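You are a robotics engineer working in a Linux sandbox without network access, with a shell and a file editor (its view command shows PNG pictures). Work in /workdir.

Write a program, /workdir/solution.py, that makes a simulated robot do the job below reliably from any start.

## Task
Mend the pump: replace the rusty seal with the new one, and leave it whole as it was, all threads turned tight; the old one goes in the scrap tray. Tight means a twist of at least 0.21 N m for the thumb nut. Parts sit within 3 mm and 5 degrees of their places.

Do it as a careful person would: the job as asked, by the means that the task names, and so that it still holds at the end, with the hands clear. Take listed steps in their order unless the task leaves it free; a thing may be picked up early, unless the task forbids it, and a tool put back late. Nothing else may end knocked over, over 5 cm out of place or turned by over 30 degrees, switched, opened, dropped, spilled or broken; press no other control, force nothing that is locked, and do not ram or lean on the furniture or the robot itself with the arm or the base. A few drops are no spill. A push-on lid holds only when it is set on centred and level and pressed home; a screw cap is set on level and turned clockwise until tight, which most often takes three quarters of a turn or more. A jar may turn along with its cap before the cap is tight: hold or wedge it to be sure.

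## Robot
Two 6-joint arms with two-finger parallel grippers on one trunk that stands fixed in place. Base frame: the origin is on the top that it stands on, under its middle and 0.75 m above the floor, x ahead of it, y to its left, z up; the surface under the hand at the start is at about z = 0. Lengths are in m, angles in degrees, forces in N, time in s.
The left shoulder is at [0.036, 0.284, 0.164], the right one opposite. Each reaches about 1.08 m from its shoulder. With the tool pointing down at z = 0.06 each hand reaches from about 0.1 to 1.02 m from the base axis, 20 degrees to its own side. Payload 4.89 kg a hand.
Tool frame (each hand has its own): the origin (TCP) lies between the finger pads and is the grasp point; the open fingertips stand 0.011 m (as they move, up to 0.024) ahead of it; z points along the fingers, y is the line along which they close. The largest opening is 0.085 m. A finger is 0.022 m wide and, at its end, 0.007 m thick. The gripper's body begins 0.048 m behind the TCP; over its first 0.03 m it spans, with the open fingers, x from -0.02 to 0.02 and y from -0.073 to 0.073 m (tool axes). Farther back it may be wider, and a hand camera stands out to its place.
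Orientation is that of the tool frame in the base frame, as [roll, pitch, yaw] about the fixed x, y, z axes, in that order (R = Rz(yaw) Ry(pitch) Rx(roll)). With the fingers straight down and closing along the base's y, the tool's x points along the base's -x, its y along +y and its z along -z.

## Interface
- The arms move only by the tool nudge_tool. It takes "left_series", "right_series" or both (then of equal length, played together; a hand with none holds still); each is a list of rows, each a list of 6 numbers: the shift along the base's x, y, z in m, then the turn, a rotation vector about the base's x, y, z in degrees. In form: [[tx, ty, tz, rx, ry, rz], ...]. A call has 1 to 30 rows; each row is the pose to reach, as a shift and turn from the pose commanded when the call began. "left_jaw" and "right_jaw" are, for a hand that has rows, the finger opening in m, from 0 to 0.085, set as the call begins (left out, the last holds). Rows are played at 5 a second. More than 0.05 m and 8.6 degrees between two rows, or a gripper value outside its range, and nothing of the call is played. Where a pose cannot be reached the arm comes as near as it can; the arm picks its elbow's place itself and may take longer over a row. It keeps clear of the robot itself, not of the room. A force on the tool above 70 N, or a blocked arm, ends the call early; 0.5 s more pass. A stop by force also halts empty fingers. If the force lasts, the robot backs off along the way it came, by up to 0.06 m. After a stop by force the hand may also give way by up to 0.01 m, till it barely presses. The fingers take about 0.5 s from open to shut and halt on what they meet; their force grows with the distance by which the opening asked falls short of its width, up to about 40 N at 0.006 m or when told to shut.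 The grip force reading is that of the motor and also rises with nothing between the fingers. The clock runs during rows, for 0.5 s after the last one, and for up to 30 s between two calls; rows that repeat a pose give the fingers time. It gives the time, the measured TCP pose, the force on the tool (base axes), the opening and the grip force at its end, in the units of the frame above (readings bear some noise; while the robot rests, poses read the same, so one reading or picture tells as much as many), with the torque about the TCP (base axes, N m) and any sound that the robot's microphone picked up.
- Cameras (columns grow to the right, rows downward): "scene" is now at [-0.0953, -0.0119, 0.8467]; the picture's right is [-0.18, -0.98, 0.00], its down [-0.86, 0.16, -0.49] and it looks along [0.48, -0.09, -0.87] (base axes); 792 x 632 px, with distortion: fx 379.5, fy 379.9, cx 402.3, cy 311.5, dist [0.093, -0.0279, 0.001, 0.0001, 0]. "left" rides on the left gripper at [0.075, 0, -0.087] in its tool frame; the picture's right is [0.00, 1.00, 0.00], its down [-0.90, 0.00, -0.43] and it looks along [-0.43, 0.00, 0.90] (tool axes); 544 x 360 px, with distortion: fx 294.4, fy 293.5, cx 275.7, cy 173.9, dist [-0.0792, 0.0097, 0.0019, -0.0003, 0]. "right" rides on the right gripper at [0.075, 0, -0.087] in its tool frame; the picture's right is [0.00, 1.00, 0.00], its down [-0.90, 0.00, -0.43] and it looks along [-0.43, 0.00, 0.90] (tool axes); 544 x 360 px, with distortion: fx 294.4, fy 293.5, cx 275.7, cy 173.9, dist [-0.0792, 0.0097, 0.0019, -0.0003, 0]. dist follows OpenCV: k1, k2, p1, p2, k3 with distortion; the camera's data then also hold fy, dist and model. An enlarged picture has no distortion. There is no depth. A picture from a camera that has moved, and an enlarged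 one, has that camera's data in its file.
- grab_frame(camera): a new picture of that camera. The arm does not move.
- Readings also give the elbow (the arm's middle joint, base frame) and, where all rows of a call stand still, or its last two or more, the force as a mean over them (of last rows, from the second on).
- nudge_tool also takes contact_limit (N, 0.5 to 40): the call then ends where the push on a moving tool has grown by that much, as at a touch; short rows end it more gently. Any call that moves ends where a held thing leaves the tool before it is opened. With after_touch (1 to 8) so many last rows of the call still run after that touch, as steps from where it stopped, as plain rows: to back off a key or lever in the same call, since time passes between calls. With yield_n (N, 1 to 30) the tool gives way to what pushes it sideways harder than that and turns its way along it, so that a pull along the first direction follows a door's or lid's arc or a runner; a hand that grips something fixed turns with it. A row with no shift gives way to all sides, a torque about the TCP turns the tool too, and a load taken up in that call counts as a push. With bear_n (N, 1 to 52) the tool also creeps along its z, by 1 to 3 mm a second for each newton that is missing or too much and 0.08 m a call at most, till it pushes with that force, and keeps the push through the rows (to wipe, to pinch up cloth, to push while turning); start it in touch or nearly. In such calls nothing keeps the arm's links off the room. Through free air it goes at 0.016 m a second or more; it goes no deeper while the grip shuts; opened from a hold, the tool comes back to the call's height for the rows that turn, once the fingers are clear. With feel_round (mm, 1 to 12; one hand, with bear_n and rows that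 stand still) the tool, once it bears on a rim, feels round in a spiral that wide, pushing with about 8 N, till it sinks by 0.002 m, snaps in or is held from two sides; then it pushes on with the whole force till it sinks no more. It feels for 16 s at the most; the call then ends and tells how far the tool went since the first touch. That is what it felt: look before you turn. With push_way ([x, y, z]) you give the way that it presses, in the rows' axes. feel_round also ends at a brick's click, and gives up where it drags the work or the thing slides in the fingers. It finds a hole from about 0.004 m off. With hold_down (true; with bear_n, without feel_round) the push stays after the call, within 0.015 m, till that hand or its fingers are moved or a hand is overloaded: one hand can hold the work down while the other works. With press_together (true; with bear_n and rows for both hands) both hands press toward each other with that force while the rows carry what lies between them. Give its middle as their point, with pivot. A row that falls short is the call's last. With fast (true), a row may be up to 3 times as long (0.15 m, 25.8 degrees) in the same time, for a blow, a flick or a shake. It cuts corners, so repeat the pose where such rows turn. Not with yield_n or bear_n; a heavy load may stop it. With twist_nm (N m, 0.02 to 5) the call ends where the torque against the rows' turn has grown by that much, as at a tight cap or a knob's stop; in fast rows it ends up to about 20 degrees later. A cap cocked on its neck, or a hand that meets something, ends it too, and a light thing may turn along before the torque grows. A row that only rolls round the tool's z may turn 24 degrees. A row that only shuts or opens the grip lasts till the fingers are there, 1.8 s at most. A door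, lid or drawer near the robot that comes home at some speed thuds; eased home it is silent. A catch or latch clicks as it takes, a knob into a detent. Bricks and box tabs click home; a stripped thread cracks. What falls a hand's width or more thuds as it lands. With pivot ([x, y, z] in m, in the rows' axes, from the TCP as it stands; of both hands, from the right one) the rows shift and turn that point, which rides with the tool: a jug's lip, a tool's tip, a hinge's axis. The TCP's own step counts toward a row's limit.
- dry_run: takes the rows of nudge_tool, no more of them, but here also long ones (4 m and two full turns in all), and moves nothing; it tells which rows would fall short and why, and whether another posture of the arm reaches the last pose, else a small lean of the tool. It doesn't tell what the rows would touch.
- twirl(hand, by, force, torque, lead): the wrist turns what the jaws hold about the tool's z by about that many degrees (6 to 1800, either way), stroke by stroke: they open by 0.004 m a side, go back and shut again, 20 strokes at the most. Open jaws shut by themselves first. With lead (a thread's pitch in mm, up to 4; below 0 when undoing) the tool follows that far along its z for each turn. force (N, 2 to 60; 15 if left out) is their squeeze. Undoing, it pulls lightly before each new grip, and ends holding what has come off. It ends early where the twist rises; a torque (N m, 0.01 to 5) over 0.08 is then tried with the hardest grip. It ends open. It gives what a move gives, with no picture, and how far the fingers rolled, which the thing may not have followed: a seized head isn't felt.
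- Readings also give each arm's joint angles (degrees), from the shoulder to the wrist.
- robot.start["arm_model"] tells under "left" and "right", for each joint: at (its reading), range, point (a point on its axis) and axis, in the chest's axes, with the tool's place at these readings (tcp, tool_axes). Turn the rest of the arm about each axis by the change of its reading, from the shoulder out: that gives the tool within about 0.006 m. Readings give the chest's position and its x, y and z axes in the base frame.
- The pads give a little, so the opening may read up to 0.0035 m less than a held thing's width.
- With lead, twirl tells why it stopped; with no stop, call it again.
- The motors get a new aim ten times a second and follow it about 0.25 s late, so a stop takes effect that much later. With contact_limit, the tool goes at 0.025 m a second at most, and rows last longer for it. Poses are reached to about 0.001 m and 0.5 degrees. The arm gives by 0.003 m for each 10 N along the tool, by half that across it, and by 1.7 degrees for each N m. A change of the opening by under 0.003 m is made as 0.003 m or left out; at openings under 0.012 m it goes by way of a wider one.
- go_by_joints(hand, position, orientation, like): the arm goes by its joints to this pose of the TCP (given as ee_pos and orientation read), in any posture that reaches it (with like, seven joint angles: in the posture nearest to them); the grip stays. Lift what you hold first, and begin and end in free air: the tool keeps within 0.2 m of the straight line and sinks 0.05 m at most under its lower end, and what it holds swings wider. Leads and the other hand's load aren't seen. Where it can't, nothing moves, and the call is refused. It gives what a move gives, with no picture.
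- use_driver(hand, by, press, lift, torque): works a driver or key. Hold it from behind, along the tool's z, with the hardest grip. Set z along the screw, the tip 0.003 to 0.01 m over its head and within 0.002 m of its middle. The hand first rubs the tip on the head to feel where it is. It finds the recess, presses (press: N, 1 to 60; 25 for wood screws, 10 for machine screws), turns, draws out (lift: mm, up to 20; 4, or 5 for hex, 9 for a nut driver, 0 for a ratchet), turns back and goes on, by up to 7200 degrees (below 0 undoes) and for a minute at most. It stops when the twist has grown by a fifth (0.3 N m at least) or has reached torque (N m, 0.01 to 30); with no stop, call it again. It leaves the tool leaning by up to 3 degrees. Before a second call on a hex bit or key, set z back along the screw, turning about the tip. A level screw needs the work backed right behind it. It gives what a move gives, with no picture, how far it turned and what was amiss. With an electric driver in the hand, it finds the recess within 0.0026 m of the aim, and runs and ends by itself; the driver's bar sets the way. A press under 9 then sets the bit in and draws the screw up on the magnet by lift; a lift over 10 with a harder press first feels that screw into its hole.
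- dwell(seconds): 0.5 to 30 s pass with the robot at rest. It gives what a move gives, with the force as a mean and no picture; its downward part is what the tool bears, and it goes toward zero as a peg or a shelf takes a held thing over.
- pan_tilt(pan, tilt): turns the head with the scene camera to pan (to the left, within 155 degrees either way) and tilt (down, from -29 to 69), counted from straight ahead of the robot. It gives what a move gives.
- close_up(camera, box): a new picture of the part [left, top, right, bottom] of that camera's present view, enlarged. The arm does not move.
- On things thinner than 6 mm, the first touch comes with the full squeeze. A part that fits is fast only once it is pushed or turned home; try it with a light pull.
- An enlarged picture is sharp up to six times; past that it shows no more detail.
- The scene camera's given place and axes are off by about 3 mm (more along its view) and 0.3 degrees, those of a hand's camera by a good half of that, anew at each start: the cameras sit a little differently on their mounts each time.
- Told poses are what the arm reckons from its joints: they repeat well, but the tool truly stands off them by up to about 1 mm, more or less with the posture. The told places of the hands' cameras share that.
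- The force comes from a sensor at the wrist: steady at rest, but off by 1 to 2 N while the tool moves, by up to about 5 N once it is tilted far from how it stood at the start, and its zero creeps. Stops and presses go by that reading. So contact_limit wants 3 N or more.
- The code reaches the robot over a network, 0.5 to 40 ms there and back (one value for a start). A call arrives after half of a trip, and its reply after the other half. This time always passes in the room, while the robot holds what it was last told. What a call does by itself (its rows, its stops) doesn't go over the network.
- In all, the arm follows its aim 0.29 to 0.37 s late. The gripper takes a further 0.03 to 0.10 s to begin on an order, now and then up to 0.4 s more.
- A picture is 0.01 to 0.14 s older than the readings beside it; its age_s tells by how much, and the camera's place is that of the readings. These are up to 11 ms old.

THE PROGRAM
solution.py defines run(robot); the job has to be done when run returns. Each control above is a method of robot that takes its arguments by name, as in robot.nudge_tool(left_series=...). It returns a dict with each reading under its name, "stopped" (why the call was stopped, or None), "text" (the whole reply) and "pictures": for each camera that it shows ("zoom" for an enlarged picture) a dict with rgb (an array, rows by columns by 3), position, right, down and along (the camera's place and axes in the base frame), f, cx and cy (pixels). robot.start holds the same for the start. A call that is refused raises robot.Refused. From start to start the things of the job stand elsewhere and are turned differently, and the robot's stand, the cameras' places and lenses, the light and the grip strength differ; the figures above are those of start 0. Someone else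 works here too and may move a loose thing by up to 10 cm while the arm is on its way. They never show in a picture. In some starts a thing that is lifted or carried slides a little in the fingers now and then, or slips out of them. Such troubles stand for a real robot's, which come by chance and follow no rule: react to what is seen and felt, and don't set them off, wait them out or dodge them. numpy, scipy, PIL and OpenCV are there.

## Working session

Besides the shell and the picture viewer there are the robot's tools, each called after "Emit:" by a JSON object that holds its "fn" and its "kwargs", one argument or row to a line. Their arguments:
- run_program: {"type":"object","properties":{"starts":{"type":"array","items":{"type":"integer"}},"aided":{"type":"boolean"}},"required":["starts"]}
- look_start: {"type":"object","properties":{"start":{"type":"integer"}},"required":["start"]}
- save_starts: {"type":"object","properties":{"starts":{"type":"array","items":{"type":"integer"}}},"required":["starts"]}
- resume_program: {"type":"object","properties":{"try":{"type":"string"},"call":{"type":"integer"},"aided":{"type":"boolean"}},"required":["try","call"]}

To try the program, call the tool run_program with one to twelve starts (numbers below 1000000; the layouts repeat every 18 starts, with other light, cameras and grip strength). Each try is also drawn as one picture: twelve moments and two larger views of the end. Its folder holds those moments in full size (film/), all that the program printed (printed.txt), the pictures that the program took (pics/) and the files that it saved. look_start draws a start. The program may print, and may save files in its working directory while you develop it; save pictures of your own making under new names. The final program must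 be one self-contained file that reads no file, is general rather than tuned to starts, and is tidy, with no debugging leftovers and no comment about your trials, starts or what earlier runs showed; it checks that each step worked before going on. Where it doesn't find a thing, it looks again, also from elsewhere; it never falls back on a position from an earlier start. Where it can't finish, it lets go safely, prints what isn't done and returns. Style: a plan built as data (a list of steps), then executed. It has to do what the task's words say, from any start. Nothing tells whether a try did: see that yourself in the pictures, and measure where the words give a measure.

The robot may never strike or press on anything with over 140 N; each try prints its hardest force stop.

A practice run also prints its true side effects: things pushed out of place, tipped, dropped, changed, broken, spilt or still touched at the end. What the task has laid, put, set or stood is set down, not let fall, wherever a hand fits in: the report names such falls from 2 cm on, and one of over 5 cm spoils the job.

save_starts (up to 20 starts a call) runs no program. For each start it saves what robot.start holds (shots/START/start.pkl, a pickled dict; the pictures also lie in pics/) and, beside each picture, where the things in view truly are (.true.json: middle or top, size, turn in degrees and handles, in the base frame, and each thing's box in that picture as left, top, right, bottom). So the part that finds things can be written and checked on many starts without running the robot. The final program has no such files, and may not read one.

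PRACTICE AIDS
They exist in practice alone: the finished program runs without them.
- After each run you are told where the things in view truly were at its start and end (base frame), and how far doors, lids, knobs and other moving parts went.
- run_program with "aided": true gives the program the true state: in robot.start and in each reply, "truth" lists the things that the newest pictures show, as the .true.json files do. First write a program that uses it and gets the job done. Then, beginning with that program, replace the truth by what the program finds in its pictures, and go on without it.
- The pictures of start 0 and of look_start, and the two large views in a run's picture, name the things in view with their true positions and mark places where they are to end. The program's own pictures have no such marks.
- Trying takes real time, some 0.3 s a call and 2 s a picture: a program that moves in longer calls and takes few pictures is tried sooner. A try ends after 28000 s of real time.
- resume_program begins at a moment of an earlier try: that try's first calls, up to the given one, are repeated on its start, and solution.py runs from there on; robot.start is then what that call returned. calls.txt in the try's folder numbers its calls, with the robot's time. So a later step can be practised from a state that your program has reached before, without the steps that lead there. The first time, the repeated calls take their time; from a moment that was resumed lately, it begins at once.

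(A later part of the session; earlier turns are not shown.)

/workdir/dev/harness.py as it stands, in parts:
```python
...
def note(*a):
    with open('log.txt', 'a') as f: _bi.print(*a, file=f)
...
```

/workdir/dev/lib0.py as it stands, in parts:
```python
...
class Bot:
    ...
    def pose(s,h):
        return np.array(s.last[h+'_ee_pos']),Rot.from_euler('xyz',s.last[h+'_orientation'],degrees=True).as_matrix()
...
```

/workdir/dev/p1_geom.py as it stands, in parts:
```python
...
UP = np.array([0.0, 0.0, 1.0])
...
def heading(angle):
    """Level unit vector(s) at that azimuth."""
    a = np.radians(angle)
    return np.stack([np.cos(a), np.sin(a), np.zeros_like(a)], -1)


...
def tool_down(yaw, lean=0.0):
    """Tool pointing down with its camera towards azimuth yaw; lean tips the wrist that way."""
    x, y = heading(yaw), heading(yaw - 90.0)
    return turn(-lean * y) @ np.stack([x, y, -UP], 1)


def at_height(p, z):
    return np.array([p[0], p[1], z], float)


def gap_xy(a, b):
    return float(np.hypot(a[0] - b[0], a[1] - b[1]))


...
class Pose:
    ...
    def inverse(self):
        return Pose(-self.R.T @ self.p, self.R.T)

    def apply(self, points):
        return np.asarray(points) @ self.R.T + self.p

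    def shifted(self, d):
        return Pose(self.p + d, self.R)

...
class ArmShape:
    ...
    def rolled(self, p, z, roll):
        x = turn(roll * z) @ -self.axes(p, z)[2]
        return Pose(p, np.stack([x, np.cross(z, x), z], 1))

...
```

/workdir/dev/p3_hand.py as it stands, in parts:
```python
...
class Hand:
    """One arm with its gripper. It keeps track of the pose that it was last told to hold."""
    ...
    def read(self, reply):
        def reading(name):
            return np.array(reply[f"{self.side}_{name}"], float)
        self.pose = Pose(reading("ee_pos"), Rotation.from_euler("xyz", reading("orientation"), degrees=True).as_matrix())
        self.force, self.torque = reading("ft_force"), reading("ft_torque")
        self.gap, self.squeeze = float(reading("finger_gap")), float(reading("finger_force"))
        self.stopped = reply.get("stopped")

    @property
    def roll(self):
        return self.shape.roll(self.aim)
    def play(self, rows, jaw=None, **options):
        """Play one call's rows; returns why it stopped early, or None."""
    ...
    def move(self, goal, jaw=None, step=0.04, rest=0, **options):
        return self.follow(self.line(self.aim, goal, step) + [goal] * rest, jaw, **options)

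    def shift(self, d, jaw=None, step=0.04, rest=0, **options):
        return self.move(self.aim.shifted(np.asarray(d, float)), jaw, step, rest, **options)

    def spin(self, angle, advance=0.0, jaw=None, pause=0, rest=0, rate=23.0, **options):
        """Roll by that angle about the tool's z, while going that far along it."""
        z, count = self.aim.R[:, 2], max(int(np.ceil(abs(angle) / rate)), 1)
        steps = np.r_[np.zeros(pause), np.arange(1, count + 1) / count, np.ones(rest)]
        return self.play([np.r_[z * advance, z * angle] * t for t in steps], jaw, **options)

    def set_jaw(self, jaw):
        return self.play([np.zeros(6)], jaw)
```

View /workdir/v/a.png

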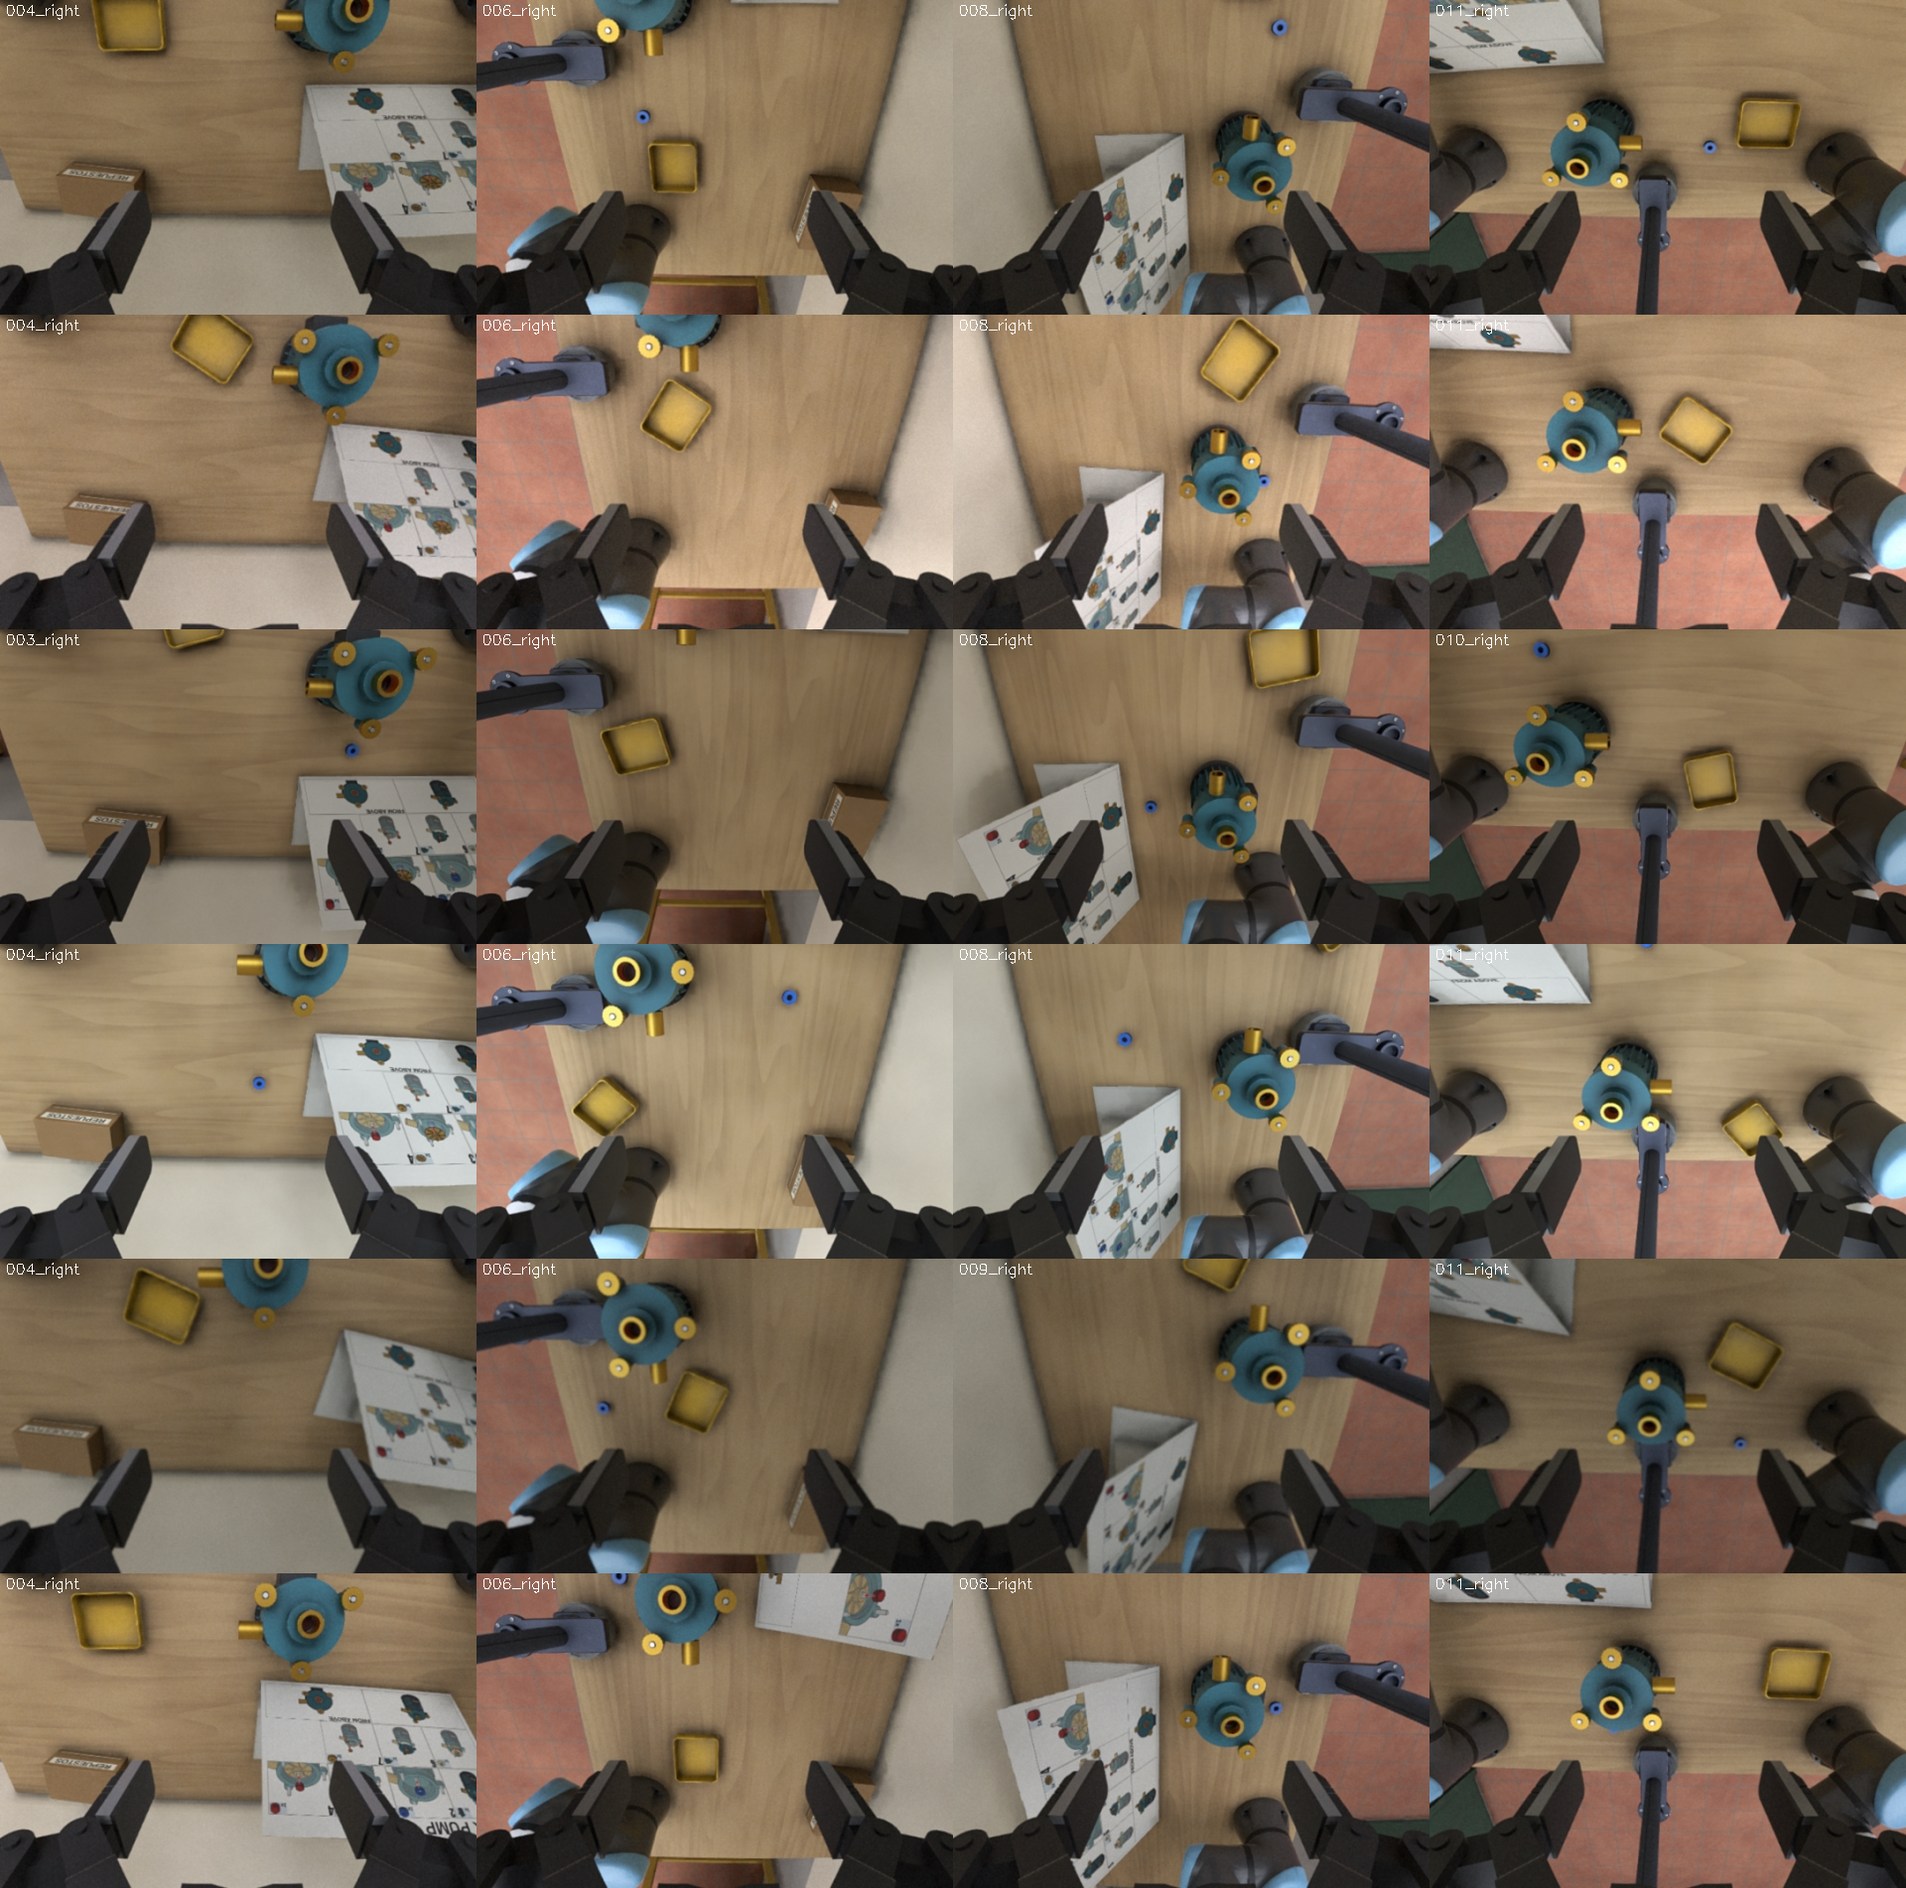

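View /workdir/v/b.png

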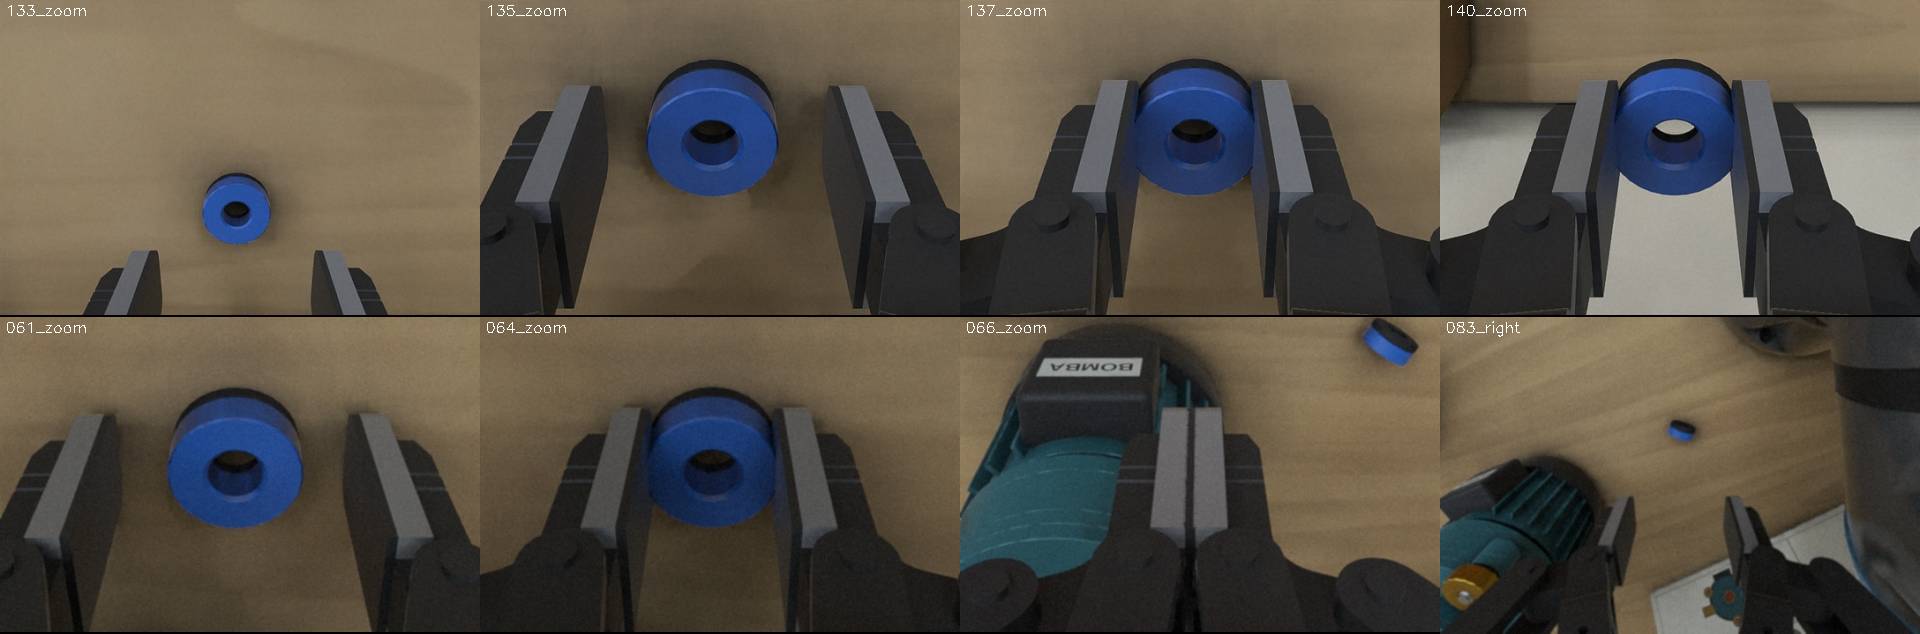

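```bash
cd /workdir; python3 - <<'E'
s=open('dev/p3_hand.py').read()
s=s.replace('''        self.stopped = reply.get("stopped")
''','''        self.stopped = reply.get("stopped")
        if any(key.startswith(f"{self.side} hand out of reach") for key in reply):
            self.stopped = self.stopped or "the pose is out of reach"
''')
open('dev/p3_hand.py','w').write(s)
E
cat > dev/e7.py <<'E'

def run(robot):
    L,R=Hand(robot,'left'),Hand(robot,'right'); T={}
    def pic(box=None):
        o=robot.close_up(camera='right',box=box) if box else robot.grab_frame(camera='right')
        for x in robot.truth:
            if x['name'] in T and x['name'] not in('new seal','thumb nut') and 'centre' in x and gap_xy(x['centre'],T[x['name']]['centre'])>0.003: note('MOVED',x['name'],x['centre'])
            T[x['name']]=x
        s=[x for x in robot.truth if x['name']=='new seal']
        if s: note('    seal',s[0]['centre'],s[0]['yaw'],s[0].get('tilt'),'in hand',(R.pose.inverse().apply(s[0]['centre'])*1000).round(1))
        return bool(s)
    def survey():
        R.move(Pose(at_height(R.aim.p,0.3),R.aim.R),jaw=0.085)
        for k,roll in enumerate((45,-45,-135,135)):
            if k==0: R.move(R.shape.rolled(np.array([0.25,-0.03,0.43]),-UP,roll),rest=1)
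            else: R.spin(roll-R.roll,rest=1)
            if pic() and 'pump cover' in T: return True
    L.move(L.shape.rolled(np.array([0.2,0.9,0.45]),-UP,60.))
    survey()
    c=np.array(T['pump cover']['centre'])-[0.009,0,0]; c[2]=0
    for i in range(3):
        goal=Pose(at_height(c+0.062*heading(120.*i),0.24),tool_down(180.)); R.move(goal,rest=1)
        for k in range(4):
            e=goal.p-R.pose.p; note('settle',k,(e*1000).round(2))
            if i==2: R.play([np.zeros(6)]*2)
            else: R.play([np.r_[e,0,0,0]]*(1+i))
    spots=[c+[0.25,-0.15,0],c+[0.2,-0.22,0],c+[0.28,-0.22,0],c+[0.22,-0.13,0]]*2
    for n,spot in enumerate(spots):
        for attempt in range(2):
            s=np.array(T['new seal']['centre']); g=Pose(at_height(s,0.026),tool_down(180. if gap_xy(s,c)>0.21 else 200. if s[0]>0.15 else 160.))
            if gap_xy(s,c)<0.14 or s[1]>0.1 or s[0]>0.52: note('GIVE UP'); return
            R.move(Pose(at_height(g.p,0.27),g.R),jaw=0.045); R.move(g.shifted(0.06*UP),rest=1)
            if not pic(): note('MOVED out of sight'); survey()
            if gap_xy(s,T['new seal']['centre'])<0.003: break
            note('MOVED seal',T['new seal']['centre']); R.move(Pose(at_height(g.p,0.27),g.R))
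        R.move(g); R.set_jaw(0); note('LIFT',n)
        lost=R.move(Pose(at_height(g.p,0.27),g.R)) or R.move(Pose(at_height(c,0.27),tool_down(180.))) or R.move(Pose(at_height(spot,0.27),tool_down(180.))) or R.move(Pose(at_height(spot,0.045),tool_down(180.)),rest=1)
        if lost or R.gap<0.005:
            note('LOST',n); robot.dwell(seconds=2)
            if not survey(): note('GONE'); return
            continue
        pic([190,160,360,300])
        R.shift([0,0,-0.026],step=0.003,contact_limit=4); R.set_jaw(0.045); R.shift([0,0,0.05],rest=1); pic([170,40,380,240])
        R.move(Pose(at_height(spot,0.27),R.aim.R))
E
cat dev/p1_geom.py dev/p3_hand.py dev/e7.py dev/harness.py > solution.py; python3 -c "import solution"
```

```text
(no output)
```

Emit:
{"fn": "run_program", "kwargs": {
  "starts": [37,40,42,44,46,47,49,53,55,58,60,66],
  "aided": true
}}

```text
start 37: the program ran to its end; ended at 191 s after 139 calls; force stops 0; side effects: none; picture: runs/010_start37/film.png
truly, at the start (base frame, m): pump cover middle [0.204, 0.05, 0.176], turned -90.0 degrees; thumb nut middle [0.257, 0.05, 0.169], turned -90.0 degrees; thumb nut middle [0.164, 0.104, 0.169], turned -90.0 degrees; thumb nut middle [0.164, -0.004, 0.169], turned -90.0 degrees; pump scrap top [0.205, -0.28, 0.004], turned -90.0 degrees; spares box middle [0.555, -0.39, 0.035], turned -96.0 degrees
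truly, at the end (base frame, m): new seal middle [0.415, -0.091, 0.006], turned 112.0 degrees; pump cover middle [0.204, 0.05, 0.176], turned -90.0 degrees; thumb nut middle [0.164, 0.104, 0.169], turned -90.0 degrees; thumb nut middle [0.164, -0.004, 0.169], turned -90.0 degrees; pump scrap top [0.205, -0.28, 0.004], turned -90.0 degrees; spare pump motor middle [0.196, 0.039, 0.09], turned -90.0 degrees; scrap tray middle [0.205, -0.28, 0.014], turned -90.0 degrees; spares box middle [0.555, -0.39, 0.035], turned -96.0 degrees

start 40: the program ran to its end; ended at 193 s after 139 calls; force stops 0; side effects: none; picture: runs/010_start40/film.png
truly, at the start (base frame, m): new seal middle [0.258, -0.096, 0.006], turned 155.0 degrees; diffuser plate middle [0.195, 0.1, 0.158], turned -90.0 degrees; pump cover middle [0.204, 0.1, 0.176], turned -90.0 degrees; shaft cap middle [0.195, 0.1, 0.165], turned -90.0 degrees; thumb nut middle [0.257, 0.1, 0.169], turned -90.0 degrees; thumb nut middle [0.164, 0.154, 0.169], turned -90.0 degrees; thumb nut middle [0.164, 0.046, 0.169], turned -90.0 degrees; pump scrap top [0.205, -0.23, 0.004], turned -90.0 degrees; leaflet middle [0.466, 0.287, 0.133], turned -71.0 degrees
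truly, at the end (base frame, m): new seal middle [0.415, -0.021, 0.006], turned 133.0 degrees; diffuser plate middle [0.195, 0.1, 0.158], turned -90.0 degrees; pump cover middle [0.204, 0.1, 0.176], turned -90.0 degrees; shaft cap middle [0.195, 0.1, 0.165], turned -90.0 degrees; thumb nut middle [0.257, 0.1, 0.169], turned -90.0 degrees; thumb nut middle [0.164, 0.154, 0.169], turned -90.0 degrees; thumb nut middle [0.164, 0.046, 0.169], turned -90.0 degrees; pump scrap top [0.205, -0.23, 0.004], turned -90.0 degrees; spare pump motor middle [0.196, 0.089, 0.09], turned -90.0 degrees; leaflet middle [0.466, 0.287, 0.133], turned -71.0 degrees; scrap tray middle [0.205, -0.23, 0.014], turned -90.0 degrees; spares box middle [0.555, -0.34, 0.035], turned -96.0 degrees

start 42: the program ran to its end; ended at 205 s after 142 calls; force stops 1, the hardest at 70 N; side effects: none; picture: runs/010_start42/film.png
truly, at the start (base frame, m): new seal middle [0.265, -0.06, 0.006], turned 152.0 degrees; pump cover middle [0.204, 0.1, 0.176], turned -90.0 degrees; shaft cap middle [0.195, 0.1, 0.165], turned -90.0 degrees; thumb nut middle [0.257, 0.1, 0.169], turned -90.0 degrees; thumb nut middle [0.164, 0.154, 0.169], turned -90.0 degrees; thumb nut middle [0.164, 0.046, 0.169], turned -90.0 degrees; pump scrap top [0.205, -0.23, 0.004], turned -90.0 degrees; leaflet middle [0.454, 0.359, 0.133], turned -92.0 degrees
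truly, at the end (base frame, m): new seal middle [0.415, -0.029, 0.012], turned 0.0 degrees; pump cover middle [0.204, 0.1, 0.176], turned -90.0 degrees; shaft cap middle [0.195, 0.1, 0.165], turned -90.0 degrees; thumb nut middle [0.257, 0.1, 0.169], turned -90.0 degrees; thumb nut middle [0.164, 0.154, 0.169], turned -90.0 degrees; thumb nut middle [0.164, 0.046, 0.169], turned -90.0 degrees; pump scrap top [0.205, -0.23, 0.004], turned -90.0 degrees; spare pump motor middle [0.196, 0.089, 0.09], turned -90.0 degrees; scrap tray middle [0.205, -0.23, 0.014], turned -90.0 degrees; spares box middle [0.555, -0.34, 0.035], turned -96.0 degrees; leaflet middle [0.454, 0.359, 0.133], turned -92.0 degrees

start 44: the program ran to its end; ended at 198 s after 142 calls; force stops 0; side effects: none; picture: runs/010_start44/film.png
truly, at the start (base frame, m): new seal middle [0.209, -0.073, 0.006], turned 122.0 degrees; diffuser plate middle [0.195, 0.1, 0.158], turned -90.0 degrees; pump cover middle [0.204, 0.1, 0.176], turned -90.0 degrees; shaft cap middle [0.195, 0.1, 0.165], turned -90.0 degrees; thumb nut middle [0.257, 0.1, 0.169], turned -90.0 degrees; thumb nut middle [0.164, 0.154, 0.169], turned -90.0 degrees; thumb nut middle [0.164, 0.046, 0.169], turned -90.0 degrees; pump scrap top [0.205, -0.23, 0.004], turned -90.0 degrees; leaflet middle [0.393, 0.45, 0.133], turned -80.0 degrees; spares box middle [0.555, -0.34, 0.035], turned -96.0 degrees
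truly, at the end (base frame, m): new seal middle [0.415, -0.03, 0.006], turned 152.0 degrees; diffuser plate middle [0.195, 0.1, 0.158], turned -90.0 degrees; pump cover middle [0.204, 0.1, 0.176], turned -90.0 degrees; shaft cap middle [0.195, 0.1, 0.165], turned -90.0 degrees; thumb nut middle [0.257, 0.1, 0.169], turned -90.0 degrees; thumb nut middle [0.164, 0.154, 0.169], turned -90.0 degrees; thumb nut middle [0.164, 0.046, 0.169], turned -90.0 degrees; pump scrap top [0.205, -0.23, 0.004], turned -90.0 degrees; spare pump motor middle [0.196, 0.089, 0.09], turned -90.0 degrees; scrap tray middle [0.205, -0.23, 0.014], turned -90.0 degrees; spares box middle [0.555, -0.34, 0.035], turned -96.0 degrees

start 46: the program ran to its end; ended at 203 s after 123 calls; force stops 0; side effects: none; picture: runs/010_start46/film.png
truly, at the start (base frame, m): new seal middle [0.211, -0.228, 0.006], turned -67.0 degrees; pump cover middle [0.204, 0.1, 0.176], turned -90.0 degrees; thumb nut middle [0.257, 0.1, 0.169], turned -90.0 degrees; thumb nut middle [0.164, 0.154, 0.169], turned -90.0 degrees; thumb nut middle [0.164, 0.046, 0.169], turned -90.0 degrees; pump scrap top [0.201, -0.108, 0.004], turned 179.0 degrees; leaflet middle [0.482, 0.39, 0.133], turned -90.0 degrees; spares box middle [0.555, -0.34, 0.035], turned -96.0 degrees
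truly, at the end (base frame, m): new seal middle [0.221, -0.296, 0.006], turned -88.0 degrees; diffuser plate middle [0.195, 0.1, 0.158], turned -90.0 degrees; pump cover middle [0.204, 0.1, 0.176], turned -90.0 degrees; shaft cap middle [0.195, 0.1, 0.165], turned -90.0 degrees; thumb nut middle [0.257, 0.1, 0.169], turned -90.0 degrees; thumb nut middle [0.164, 0.154, 0.169], turned -90.0 degrees; thumb nut middle [0.164, 0.046, 0.169], turned -90.0 degrees; pump scrap top [0.201, -0.108, 0.004], turned 179.0 degrees; spare pump motor middle [0.196, 0.089, 0.09], turned -90.0 degrees; scrap tray middle [0.201, -0.108, 0.014], turned 179.0 degrees

start 47: the program ran to its end; ended at 186 s after 139 calls; force stops 1, the hardest at 70 N; side effects: none; picture: runs/010_start47/film.png
truly, at the start (base frame, m): new seal middle [0.385, 0.012, 0.006], turned 63.0 degrees; pump cover middle [0.154, 0.05, 0.176], turned -90.0 degrees; thumb nut middle [0.207, 0.05, 0.169], turned -90.0 degrees; thumb nut middle [0.114, 0.104, 0.169], turned -90.0 degrees; thumb nut middle [0.114, -0.004, 0.169], turned -90.0 degrees; pump scrap top [0.003, -0.227, 0.004], turned 42.0 degrees; leaflet middle [0.375, 0.328, 0.133], turned -91.0 degrees; spares box middle [0.505, -0.39, 0.035], turned -96.0 degrees
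truly, at the end (base frame, m): new seal middle [0.365, -0.081, 0.006], turned 67.0 degrees; pump cover middle [0.154, 0.05, 0.176], turned -90.0 degrees; thumb nut middle [0.207, 0.05, 0.169], turned -90.0 degrees; thumb nut middle [0.114, 0.104, 0.169], turned -90.0 degrees; thumb nut middle [0.114, -0.004, 0.169], turned -90.0 degrees; spare pump motor middle [0.146, 0.039, 0.09], turned -90.0 degrees; spares box middle [0.505, -0.39, 0.035], turned -96.0 degrees; leaflet middle [0.375, 0.328, 0.133], turned -91.0 degrees

start 49: the program ran to its end; ended at 194 s after 139 calls; force stops 0; side effects: none; picture: runs/010_start49/film.png
truly, at the start (base frame, m): new seal middle [0.327, -0.037, 0.006], turned -18.0 degrees; pump cover middle [0.204, 0.15, 0.176], turned -90.0 degrees; thumb nut middle [0.257, 0.15, 0.169], turned -90.0 degrees; thumb nut middle [0.164, 0.204, 0.169], turned -90.0 degrees; thumb nut middle [0.164, 0.096, 0.169], turned -90.0 degrees; leaflet middle [0.39, 0.486, 0.133], turned -87.0 degrees; spares box middle [0.555, -0.29, 0.035], turned -96.0 degrees
truly, at the end (base frame, m): new seal middle [0.415, 0.02, 0.006], turned -21.0 degrees; pump cover middle [0.204, 0.15, 0.176], turned -90.0 degrees; thumb nut middle [0.257, 0.15, 0.169], turned -90.0 degrees; thumb nut middle [0.164, 0.204, 0.169], turned -90.0 degrees; thumb nut middle [0.164, 0.096, 0.169], turned -90.0 degrees; pump scrap top [0.205, -0.18, 0.004], turned -90.0 degrees; spare pump motor middle [0.196, 0.139, 0.09], turned -90.0 degrees; scrap tray middle [0.205, -0.18, 0.014], turned -90.0 degrees; spares box middle [0.555, -0.29, 0.035], turned -96.0 degrees

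start 53: the program ran to its end; ended at 197 s after 142 calls; force stops 0; side effects: none; picture: runs/010_start53/film.png
truly, at the start (base frame, m): new seal middle [0.271, -0.1, 0.006], turned -28.0 degrees; pump cover middle [0.204, 0.1, 0.176], turned -90.0 degrees; thumb nut middle [0.257, 0.1, 0.169], turned -90.0 degrees; thumb nut middle [0.164, 0.154, 0.169], turned -90.0 degrees; thumb nut middle [0.164, 0.046, 0.169], turned -90.0 degrees; pump scrap top [0.205, -0.23, 0.004], turned -90.0 degrees; spares box middle [0.555, -0.34, 0.035], turned -96.0 degrees; leaflet middle [0.442, 0.392, 0.133], turned -103.0 degrees
truly, at the end (base frame, m): new seal middle [0.416, -0.031, 0.006], turned -28.0 degrees; spare pump motor middle [0.196, 0.089, 0.09], turned -90.0 degrees; spares box middle [0.555, -0.34, 0.035], turned -96.0 degrees

start 55: the program ran to its end; ended at 189 s after 139 calls; force stops 1, the hardest at 70 N; side effects: none; picture: runs/010_start55/film.png
truly, at the start (base frame, m): new seal middle [0.258, -0.127, 0.006], turned 113.0 degrees; pump cover middle [0.204, 0.05, 0.176], turned -90.0 degrees; thumb nut middle [0.257, 0.05, 0.169], turned -90.0 degrees; thumb nut middle [0.164, 0.104, 0.169], turned -90.0 degrees; thumb nut middle [0.164, -0.004, 0.169], turned -90.0 degrees; spares box middle [0.555, -0.39, 0.035], turned -96.0 degrees; spare pump motor middle [0.196, 0.039, 0.09], turned -90.0 degrees
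truly, at the end (base frame, m): new seal middle [0.415, -0.08, 0.006], turned 93.0 degrees; pump cover middle [0.204, 0.05, 0.176], turned -90.0 degrees; thumb nut middle [0.257, 0.05, 0.169], turned -90.0 degrees; thumb nut middle [0.164, 0.104, 0.169], turned -90.0 degrees; pump scrap top [0.205, -0.28, 0.004], turned -90.0 degrees; spare pump motor middle [0.196, 0.039, 0.09], turned -90.0 degrees; scrap tray middle [0.205, -0.28, 0.014], turned -90.0 degrees; spares box middle [0.555, -0.39, 0.035], turned -96.0 degrees

start 58: the program ran to its end; ended at 189 s after 139 calls; force stops 0; side effects: none; picture: runs/010_start58/film.png
truly, at the start (base frame, m): new seal middle [0.258, -0.096, 0.006], turned 155.0 degrees; pump cover middle [0.204, 0.1, 0.176], turned -90.0 degrees; thumb nut middle [0.257, 0.1, 0.169], turned -90.0 degrees; thumb nut middle [0.164, 0.154, 0.169], turned -90.0 degrees; thumb nut middle [0.164, 0.046, 0.169], turned -90.0 degrees; pump scrap top [0.205, -0.23, 0.004], turned -90.0 degrees; leaflet middle [0.466, 0.287, 0.133], turned -71.0 degrees; spares box middle [0.555, -0.34, 0.035], turned -96.0 degrees
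truly, at the end (base frame, m): new seal middle [0.416, -0.031, 0.006], turned 151.0 degrees; pump cover middle [0.204, 0.1, 0.176], turned -90.0 degrees; thumb nut middle [0.257, 0.1, 0.169], turned -90.0 degrees; thumb nut middle [0.164, 0.154, 0.169], turned -90.0 degrees; thumb nut middle [0.164, 0.046, 0.169], turned -90.0 degrees; pump scrap top [0.205, -0.23, 0.004], turned -90.0 degrees; spare pump motor middle [0.196, 0.089, 0.09], turned -90.0 degrees; leaflet middle [0.466, 0.287, 0.133], turned -71.0 degrees; scrap tray middle [0.205, -0.23, 0.014], turned -90.0 degrees; spares box middle [0.555, -0.34, 0.035], turned -96.0 degrees

start 60: the program ran to its end; ended at 201 s after 142 calls; force stops 0; side effects: none; picture: runs/010_start60/film.png
truly, at the start (base frame, m): new seal middle [0.265, -0.06, 0.006], turned 152.0 degrees; pump cover middle [0.204, 0.1, 0.176], turned -90.0 degrees; thumb nut middle [0.257, 0.1, 0.169], turned -90.0 degrees; thumb nut middle [0.164, 0.154, 0.169], turned -90.0 degrees; thumb nut middle [0.164, 0.046, 0.169], turned -90.0 degrees; pump scrap top [0.205, -0.23, 0.004], turned -90.0 degrees; leaflet middle [0.454, 0.359, 0.133], turned -92.0 degrees; spares box middle [0.555, -0.34, 0.035], turned -96.0 degrees
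truly, at the end (base frame, m): new seal middle [0.416, -0.03, 0.006], turned 119.0 degrees; pump cover middle [0.204, 0.1, 0.176], turned -90.0 degrees; thumb nut middle [0.257, 0.1, 0.169], turned -90.0 degrees; thumb nut middle [0.164, 0.154, 0.169], turned -90.0 degrees; thumb nut middle [0.164, 0.046, 0.169], turned -90.0 degrees; pump scrap top [0.205, -0.23, 0.004], turned -90.0 degrees; spare pump motor middle [0.196, 0.089, 0.09], turned -90.0 degrees; scrap tray middle [0.205, -0.23, 0.014], turned -90.0 degrees; spares box middle [0.555, -0.34, 0.035], turned -96.0 degrees; leaflet middle [0.454, 0.359, 0.133], turned -92.0 degrees

start 66: the program ran to its end; ended at 24 s after 19 calls; force stops 0; side effects: none; picture: runs/010_start66/film.png
truly, at the start (base frame, m): new seal middle [0.075, 0.145, 0.006], turned 147.0 degrees; diffuser plate middle [0.195, 0.1, 0.158], turned -90.0 degrees; pump cover middle [0.204, 0.1, 0.176], turned -90.0 degrees; shaft cap middle [0.195, 0.1, 0.165], turned -90.0 degrees; thumb nut middle [0.257, 0.1, 0.169], turned -90.0 degrees; thumb nut middle [0.164, 0.154, 0.169], turned -90.0 degrees; thumb nut middle [0.164, 0.046, 0.169], turned -90.0 degrees; pump scrap top [0.205, -0.23, 0.004], turned -90.0 degrees; leaflet middle [0.432, 0.371, 0.133], turned -78.0 degrees
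truly, at the end (base frame, m): new seal middle [0.075, 0.145, 0.006], turned 147.0 degrees; diffuser plate middle [0.195, 0.1, 0.158], turned -90.0 degrees; pump cover middle [0.204, 0.1, 0.176], turned -90.0 degrees; thumb nut middle [0.257, 0.1, 0.169], turned -90.0 degrees; thumb nut middle [0.164, 0.154, 0.169], turned -90.0 degrees; thumb nut middle [0.164, 0.046, 0.169], turned -90.0 degrees; pump scrap top [0.205, -0.23, 0.004], turned -90.0 degrees; spare pump motor middle [0.196, 0.089, 0.09], turned -90.0 degrees; scrap tray middle [0.205, -0.23, 0.014], turned -90.0 degrees; leaflet middle [0.432, 0.371, 0.133], turned -78.0 degrees
```

```bash
cd /workdir; for r in runs/010_*; do echo "== $r"; grep "LIFT\|MOVED\|LOST\|GONE\|GIVE\|STOP\|seal" $r/log.txt | grep -v "force on the tool changed" | awk '/LIFT/{l=$2; w=1; next} /STOP/{print "  stop", l, $2, $8,$9,$10,$11,$12,$13, $(NF-14),$(NF-13),$(NF-12),$(NF-11),$(NF-10),$(NF-9); next} /LOST|MOVED|GONE|GIVE/{print; w=1; next} /seal/{if(w){ if ($0 !~ /0 in hand \[ *-?0\.[0-9]? +-?0\.[0-9]? +(19|20)\./) print "  after lift",l,$0; w=0}}' | cut -c1-170; done; grep -h settle runs/010_start3*/log.txt runs/010_start40/log.txt runs/010_start42/log.txt | paste - - - - | sed 's/settle//g'
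```

```text
== runs/010_start37
  after lift 2     seal [0.476, -0.17, 0.025] 99.0 1 in hand [-0.7 -0.1 19.6]
  after lift 3     seal [0.411, -0.081, 0.024] 112.0 0 in hand [ 4.  -0.8 21.1]
  after lift 6     seal [0.475, -0.17, 0.02] 113.0 1 in hand [-0.3 -0.3 24.6]
  after lift 7     seal [0.415, -0.081, 0.025] 113.0 1 in hand [ 0.6 -0.8 19.9]
== runs/010_start40
== runs/010_start42
MOVED seal [0.313, -0.098, 0.006]
  after lift      seal [0.334, -0.115, 0.006] 146.0 0 in hand [-20.7 -16.8  79.8]
MOVED seal [0.334, -0.115, 0.006]
  stop  t=40(3s) | p [0.3129, -0.1012, 0.0345] o on the tool passed its limit
  after lift 0     seal [0.336, -0.116, 0.006] 148.0 0 in hand [108.4 -65.2  40.3]
  after lift 1     seal [0.394, -0.119, 0.024] 157.0 0 in hand [ 0.9  1.  21.2]
  stop 3 t=113(5s) p [0.4146, -0.0304, 0.1411] o [-179.9, held thing left the tool; the
LOST 3
  after lift 3     seal [0.44, -0.017, 0.012] -40.0 90 in hand [-189.7    8.2  418.8]
  after lift 4     seal [0.439, -0.049, 0.031] -1.0 90 in hand [ 5.8  1.  13.4]
  after lift 5     seal [0.395, -0.12, 0.031] -2.0 89 in hand [-0.2  0.  14.1]
  after lift 6     seal [0.474, -0.119, 0.031] -1.0 89 in hand [ 1.2  0.7 14.1]
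  after lift 7     seal [0.415, -0.03, 0.031] -1.0 90 in hand [ 0.  -0.  14.5]
== runs/010_start44
MOVED seal [0.151, -0.066, 0.006]
  after lift      seal [0.117, -0.063, 0.006] 130.0 0 in hand [30.3 15.4 80. ]
MOVED seal [0.117, -0.063, 0.006]
LOST 0
  after lift 0     seal [0.117, -0.063, 0.006] 130.0 0 in hand [134.9 -32.2 423.1]
  after lift 7     seal [0.414, -0.03, 0.025] 152.0 0 in hand [ 1.1 -0.1 20.2]
== runs/010_start46
LOST 0
  after lift 0     seal [0.221, -0.296, 0.006] -88.0 0 in hand [  32.6 -262.9  424.6]
LOST 1
  after lift 1     seal [0.221, -0.296, 0.006] -88.0 0 in hand [  31.4 -264.2  424.9]
LOST 2
  after lift 2     seal [0.221, -0.296, 0.006] -88.0 0 in hand [  34.5 -265.9  423.2]
LOST 3
  after lift 3     seal [0.221, -0.296, 0.006] -88.0 0 in hand [  30.6 -265.4  424.4]
LOST 4
  after lift 4     seal [0.221, -0.296, 0.006] -88.0 0 in hand [  33.2 -265.4  424.3]
LOST 5
  after lift 5     seal [0.221, -0.296, 0.006] -88.0 0 in hand [  34.2 -265.8  423.9]
LOST 6
  after lift 6     seal [0.221, -0.296, 0.006] -88.0 0 in hand [  35.6 -264.7  424.6]
LOST 7
  after lift 7     seal [0.221, -0.296, 0.006] -88.0 0 in hand [  34.5 -264.   424.8]
== runs/010_start47
  stop 3 t=102(10s) | p [0.3646, -0.0798, 0.0263] o on the tool passed its limit
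  after lift 4     seal [0.394, -0.101, 0.025] 68.0 1 in hand [ 0.6 -0.6 20.2]
  after lift 6     seal [0.425, -0.17, 0.024] 67.0 0 in hand [-1.   0.  20.5]
  after lift 7     seal [0.364, -0.081, 0.024] 67.0 0 in hand [ 0.5 -0.5 21.1]
== runs/010_start49
  after lift 0     seal [0.446, -0.001, 0.025] -19.0 0 in hand [-1.1 -0.1 20.1]
  after lift 1     seal [0.394, -0.07, 0.025] -19.0 0 in hand [ 1.1  0.5 19.5]
  after lift 2     seal [0.476, -0.07, 0.025] -20.0 0 in hand [-1.1 -0.4 20. ]
  after lift 6     seal [0.476, -0.07, 0.025] -21.0 0 in hand [-1.   0.3 20. ]
  after lift 7     seal [0.415, 0.02, 0.024] -21.0 0 in hand [-1.  -0.4 20.8]
== runs/010_start53
MOVED seal [0.317, -0.134, 0.006]
  after lift      seal [0.341, -0.152, 0.006] -34.0 0 in hand [-24.2 -17.5  80. ]
MOVED seal [0.341, -0.152, 0.006]
LOST 0
  after lift 0     seal [0.341, -0.151, 0.006] -36.0 0 in hand [ -86.9 -122.9  424.1]
  after lift 3     seal [0.416, -0.03, 0.025] -35.0 0 in hand [-1.3 -0.  20.2]
  after lift 5     seal [0.394, -0.12, 0.023] -34.0 0 in hand [ 0.7 -0.3 21.6]
  after lift 7     seal [0.416, -0.031, 0.024] -29.0 0 in hand [-0.2 -0.3 21.1]
== runs/010_start55
  stop 4 t=134(2s) | p [0.4445, -0.1002, 0.0259] o on the tool passed its limit
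== runs/010_start58
  after lift 2     seal [0.475, -0.121, 0.025] 135.0 0 in hand [-0.5 -1.  19.9]
  after lift 4     seal [0.444, -0.05, 0.025] 135.0 0 in hand [ 1.2 -0.  19.9]
  after lift 7     seal [0.416, -0.031, 0.024] 151.0 0 in hand [-0.7 -0.8 21.1]
== runs/010_start60
MOVED seal [0.332, -0.125, 0.006]
  after lift 1     seal [0.309, -0.127, 0.006] 115.0 0 in hand [23.5 -2.1 80.1]
MOVED seal [0.309, -0.127, 0.006]
LOST 2
  after lift 2     seal [0.307, -0.123, 0.006] 124.0 0 in hand [-53.7 -94.4 423.9]
== runs/010_start66
GIVE UP
 0 [ 0.5  0.3 -0.1]	 1 [-0.5  0.   0.1]	 2 [-0.4  0.   0.1]	 3 [0.5 0.4 0.1]
 0 [-0.   -0.01 -0.5 ]	 1 [ 0.1  -0.01  0.8 ]	 2 [ 0.1  -0.11 -0.3 ]	 3 [ 0.1  -0.11 -0.3 ]
 0 [0.1  0.31 0.2 ]	 1 [-0.    0.11  0.1 ]	 2 [-0.    0.11  0.1 ]	 3 [-0.    0.11  0.1 ]
 0 [0.1 0.2 0.4]	 1 [0.1 0.3 0.4]	 2 [ 0.1  0.4 -0.8]	 3 [ 0.3 -0.7  0.1]
 0 [0.5  0.59 0.4 ]	 1 [-0.   -0.31 -0.4 ]	 2 [-0.6  -0.21  0.2 ]	 3 [0.3  0.49 0.1 ]
 0 [0.2  0.61 0.3 ]	 1 [0.2  0.41 0.3 ]	 2 [0.2  0.41 0.3 ]	 3 [0.2  0.41 0.3 ]
 0 [-0.1  0.1  0.4]	 1 [-0.2  0.2  0.2]	 2 [-0.2  0.2 -0.8]	 3 [0.8 0.1 0.2]
 0 [-0.2   0.49  0.4 ]	 1 [-0.5  -0.41 -0.7 ]	 2 [0.8  0.29 0.3 ]	 3 [-0.4  -0.61  0.4 ]
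 0 [ 0.1   0.51 -0.2 ]	 1 [ 0.1   0.31 -0.1 ]	 2 [ 0.1   0.31 -0.2 ]	 3 [ 0.1   0.31 -0.1 ]
```

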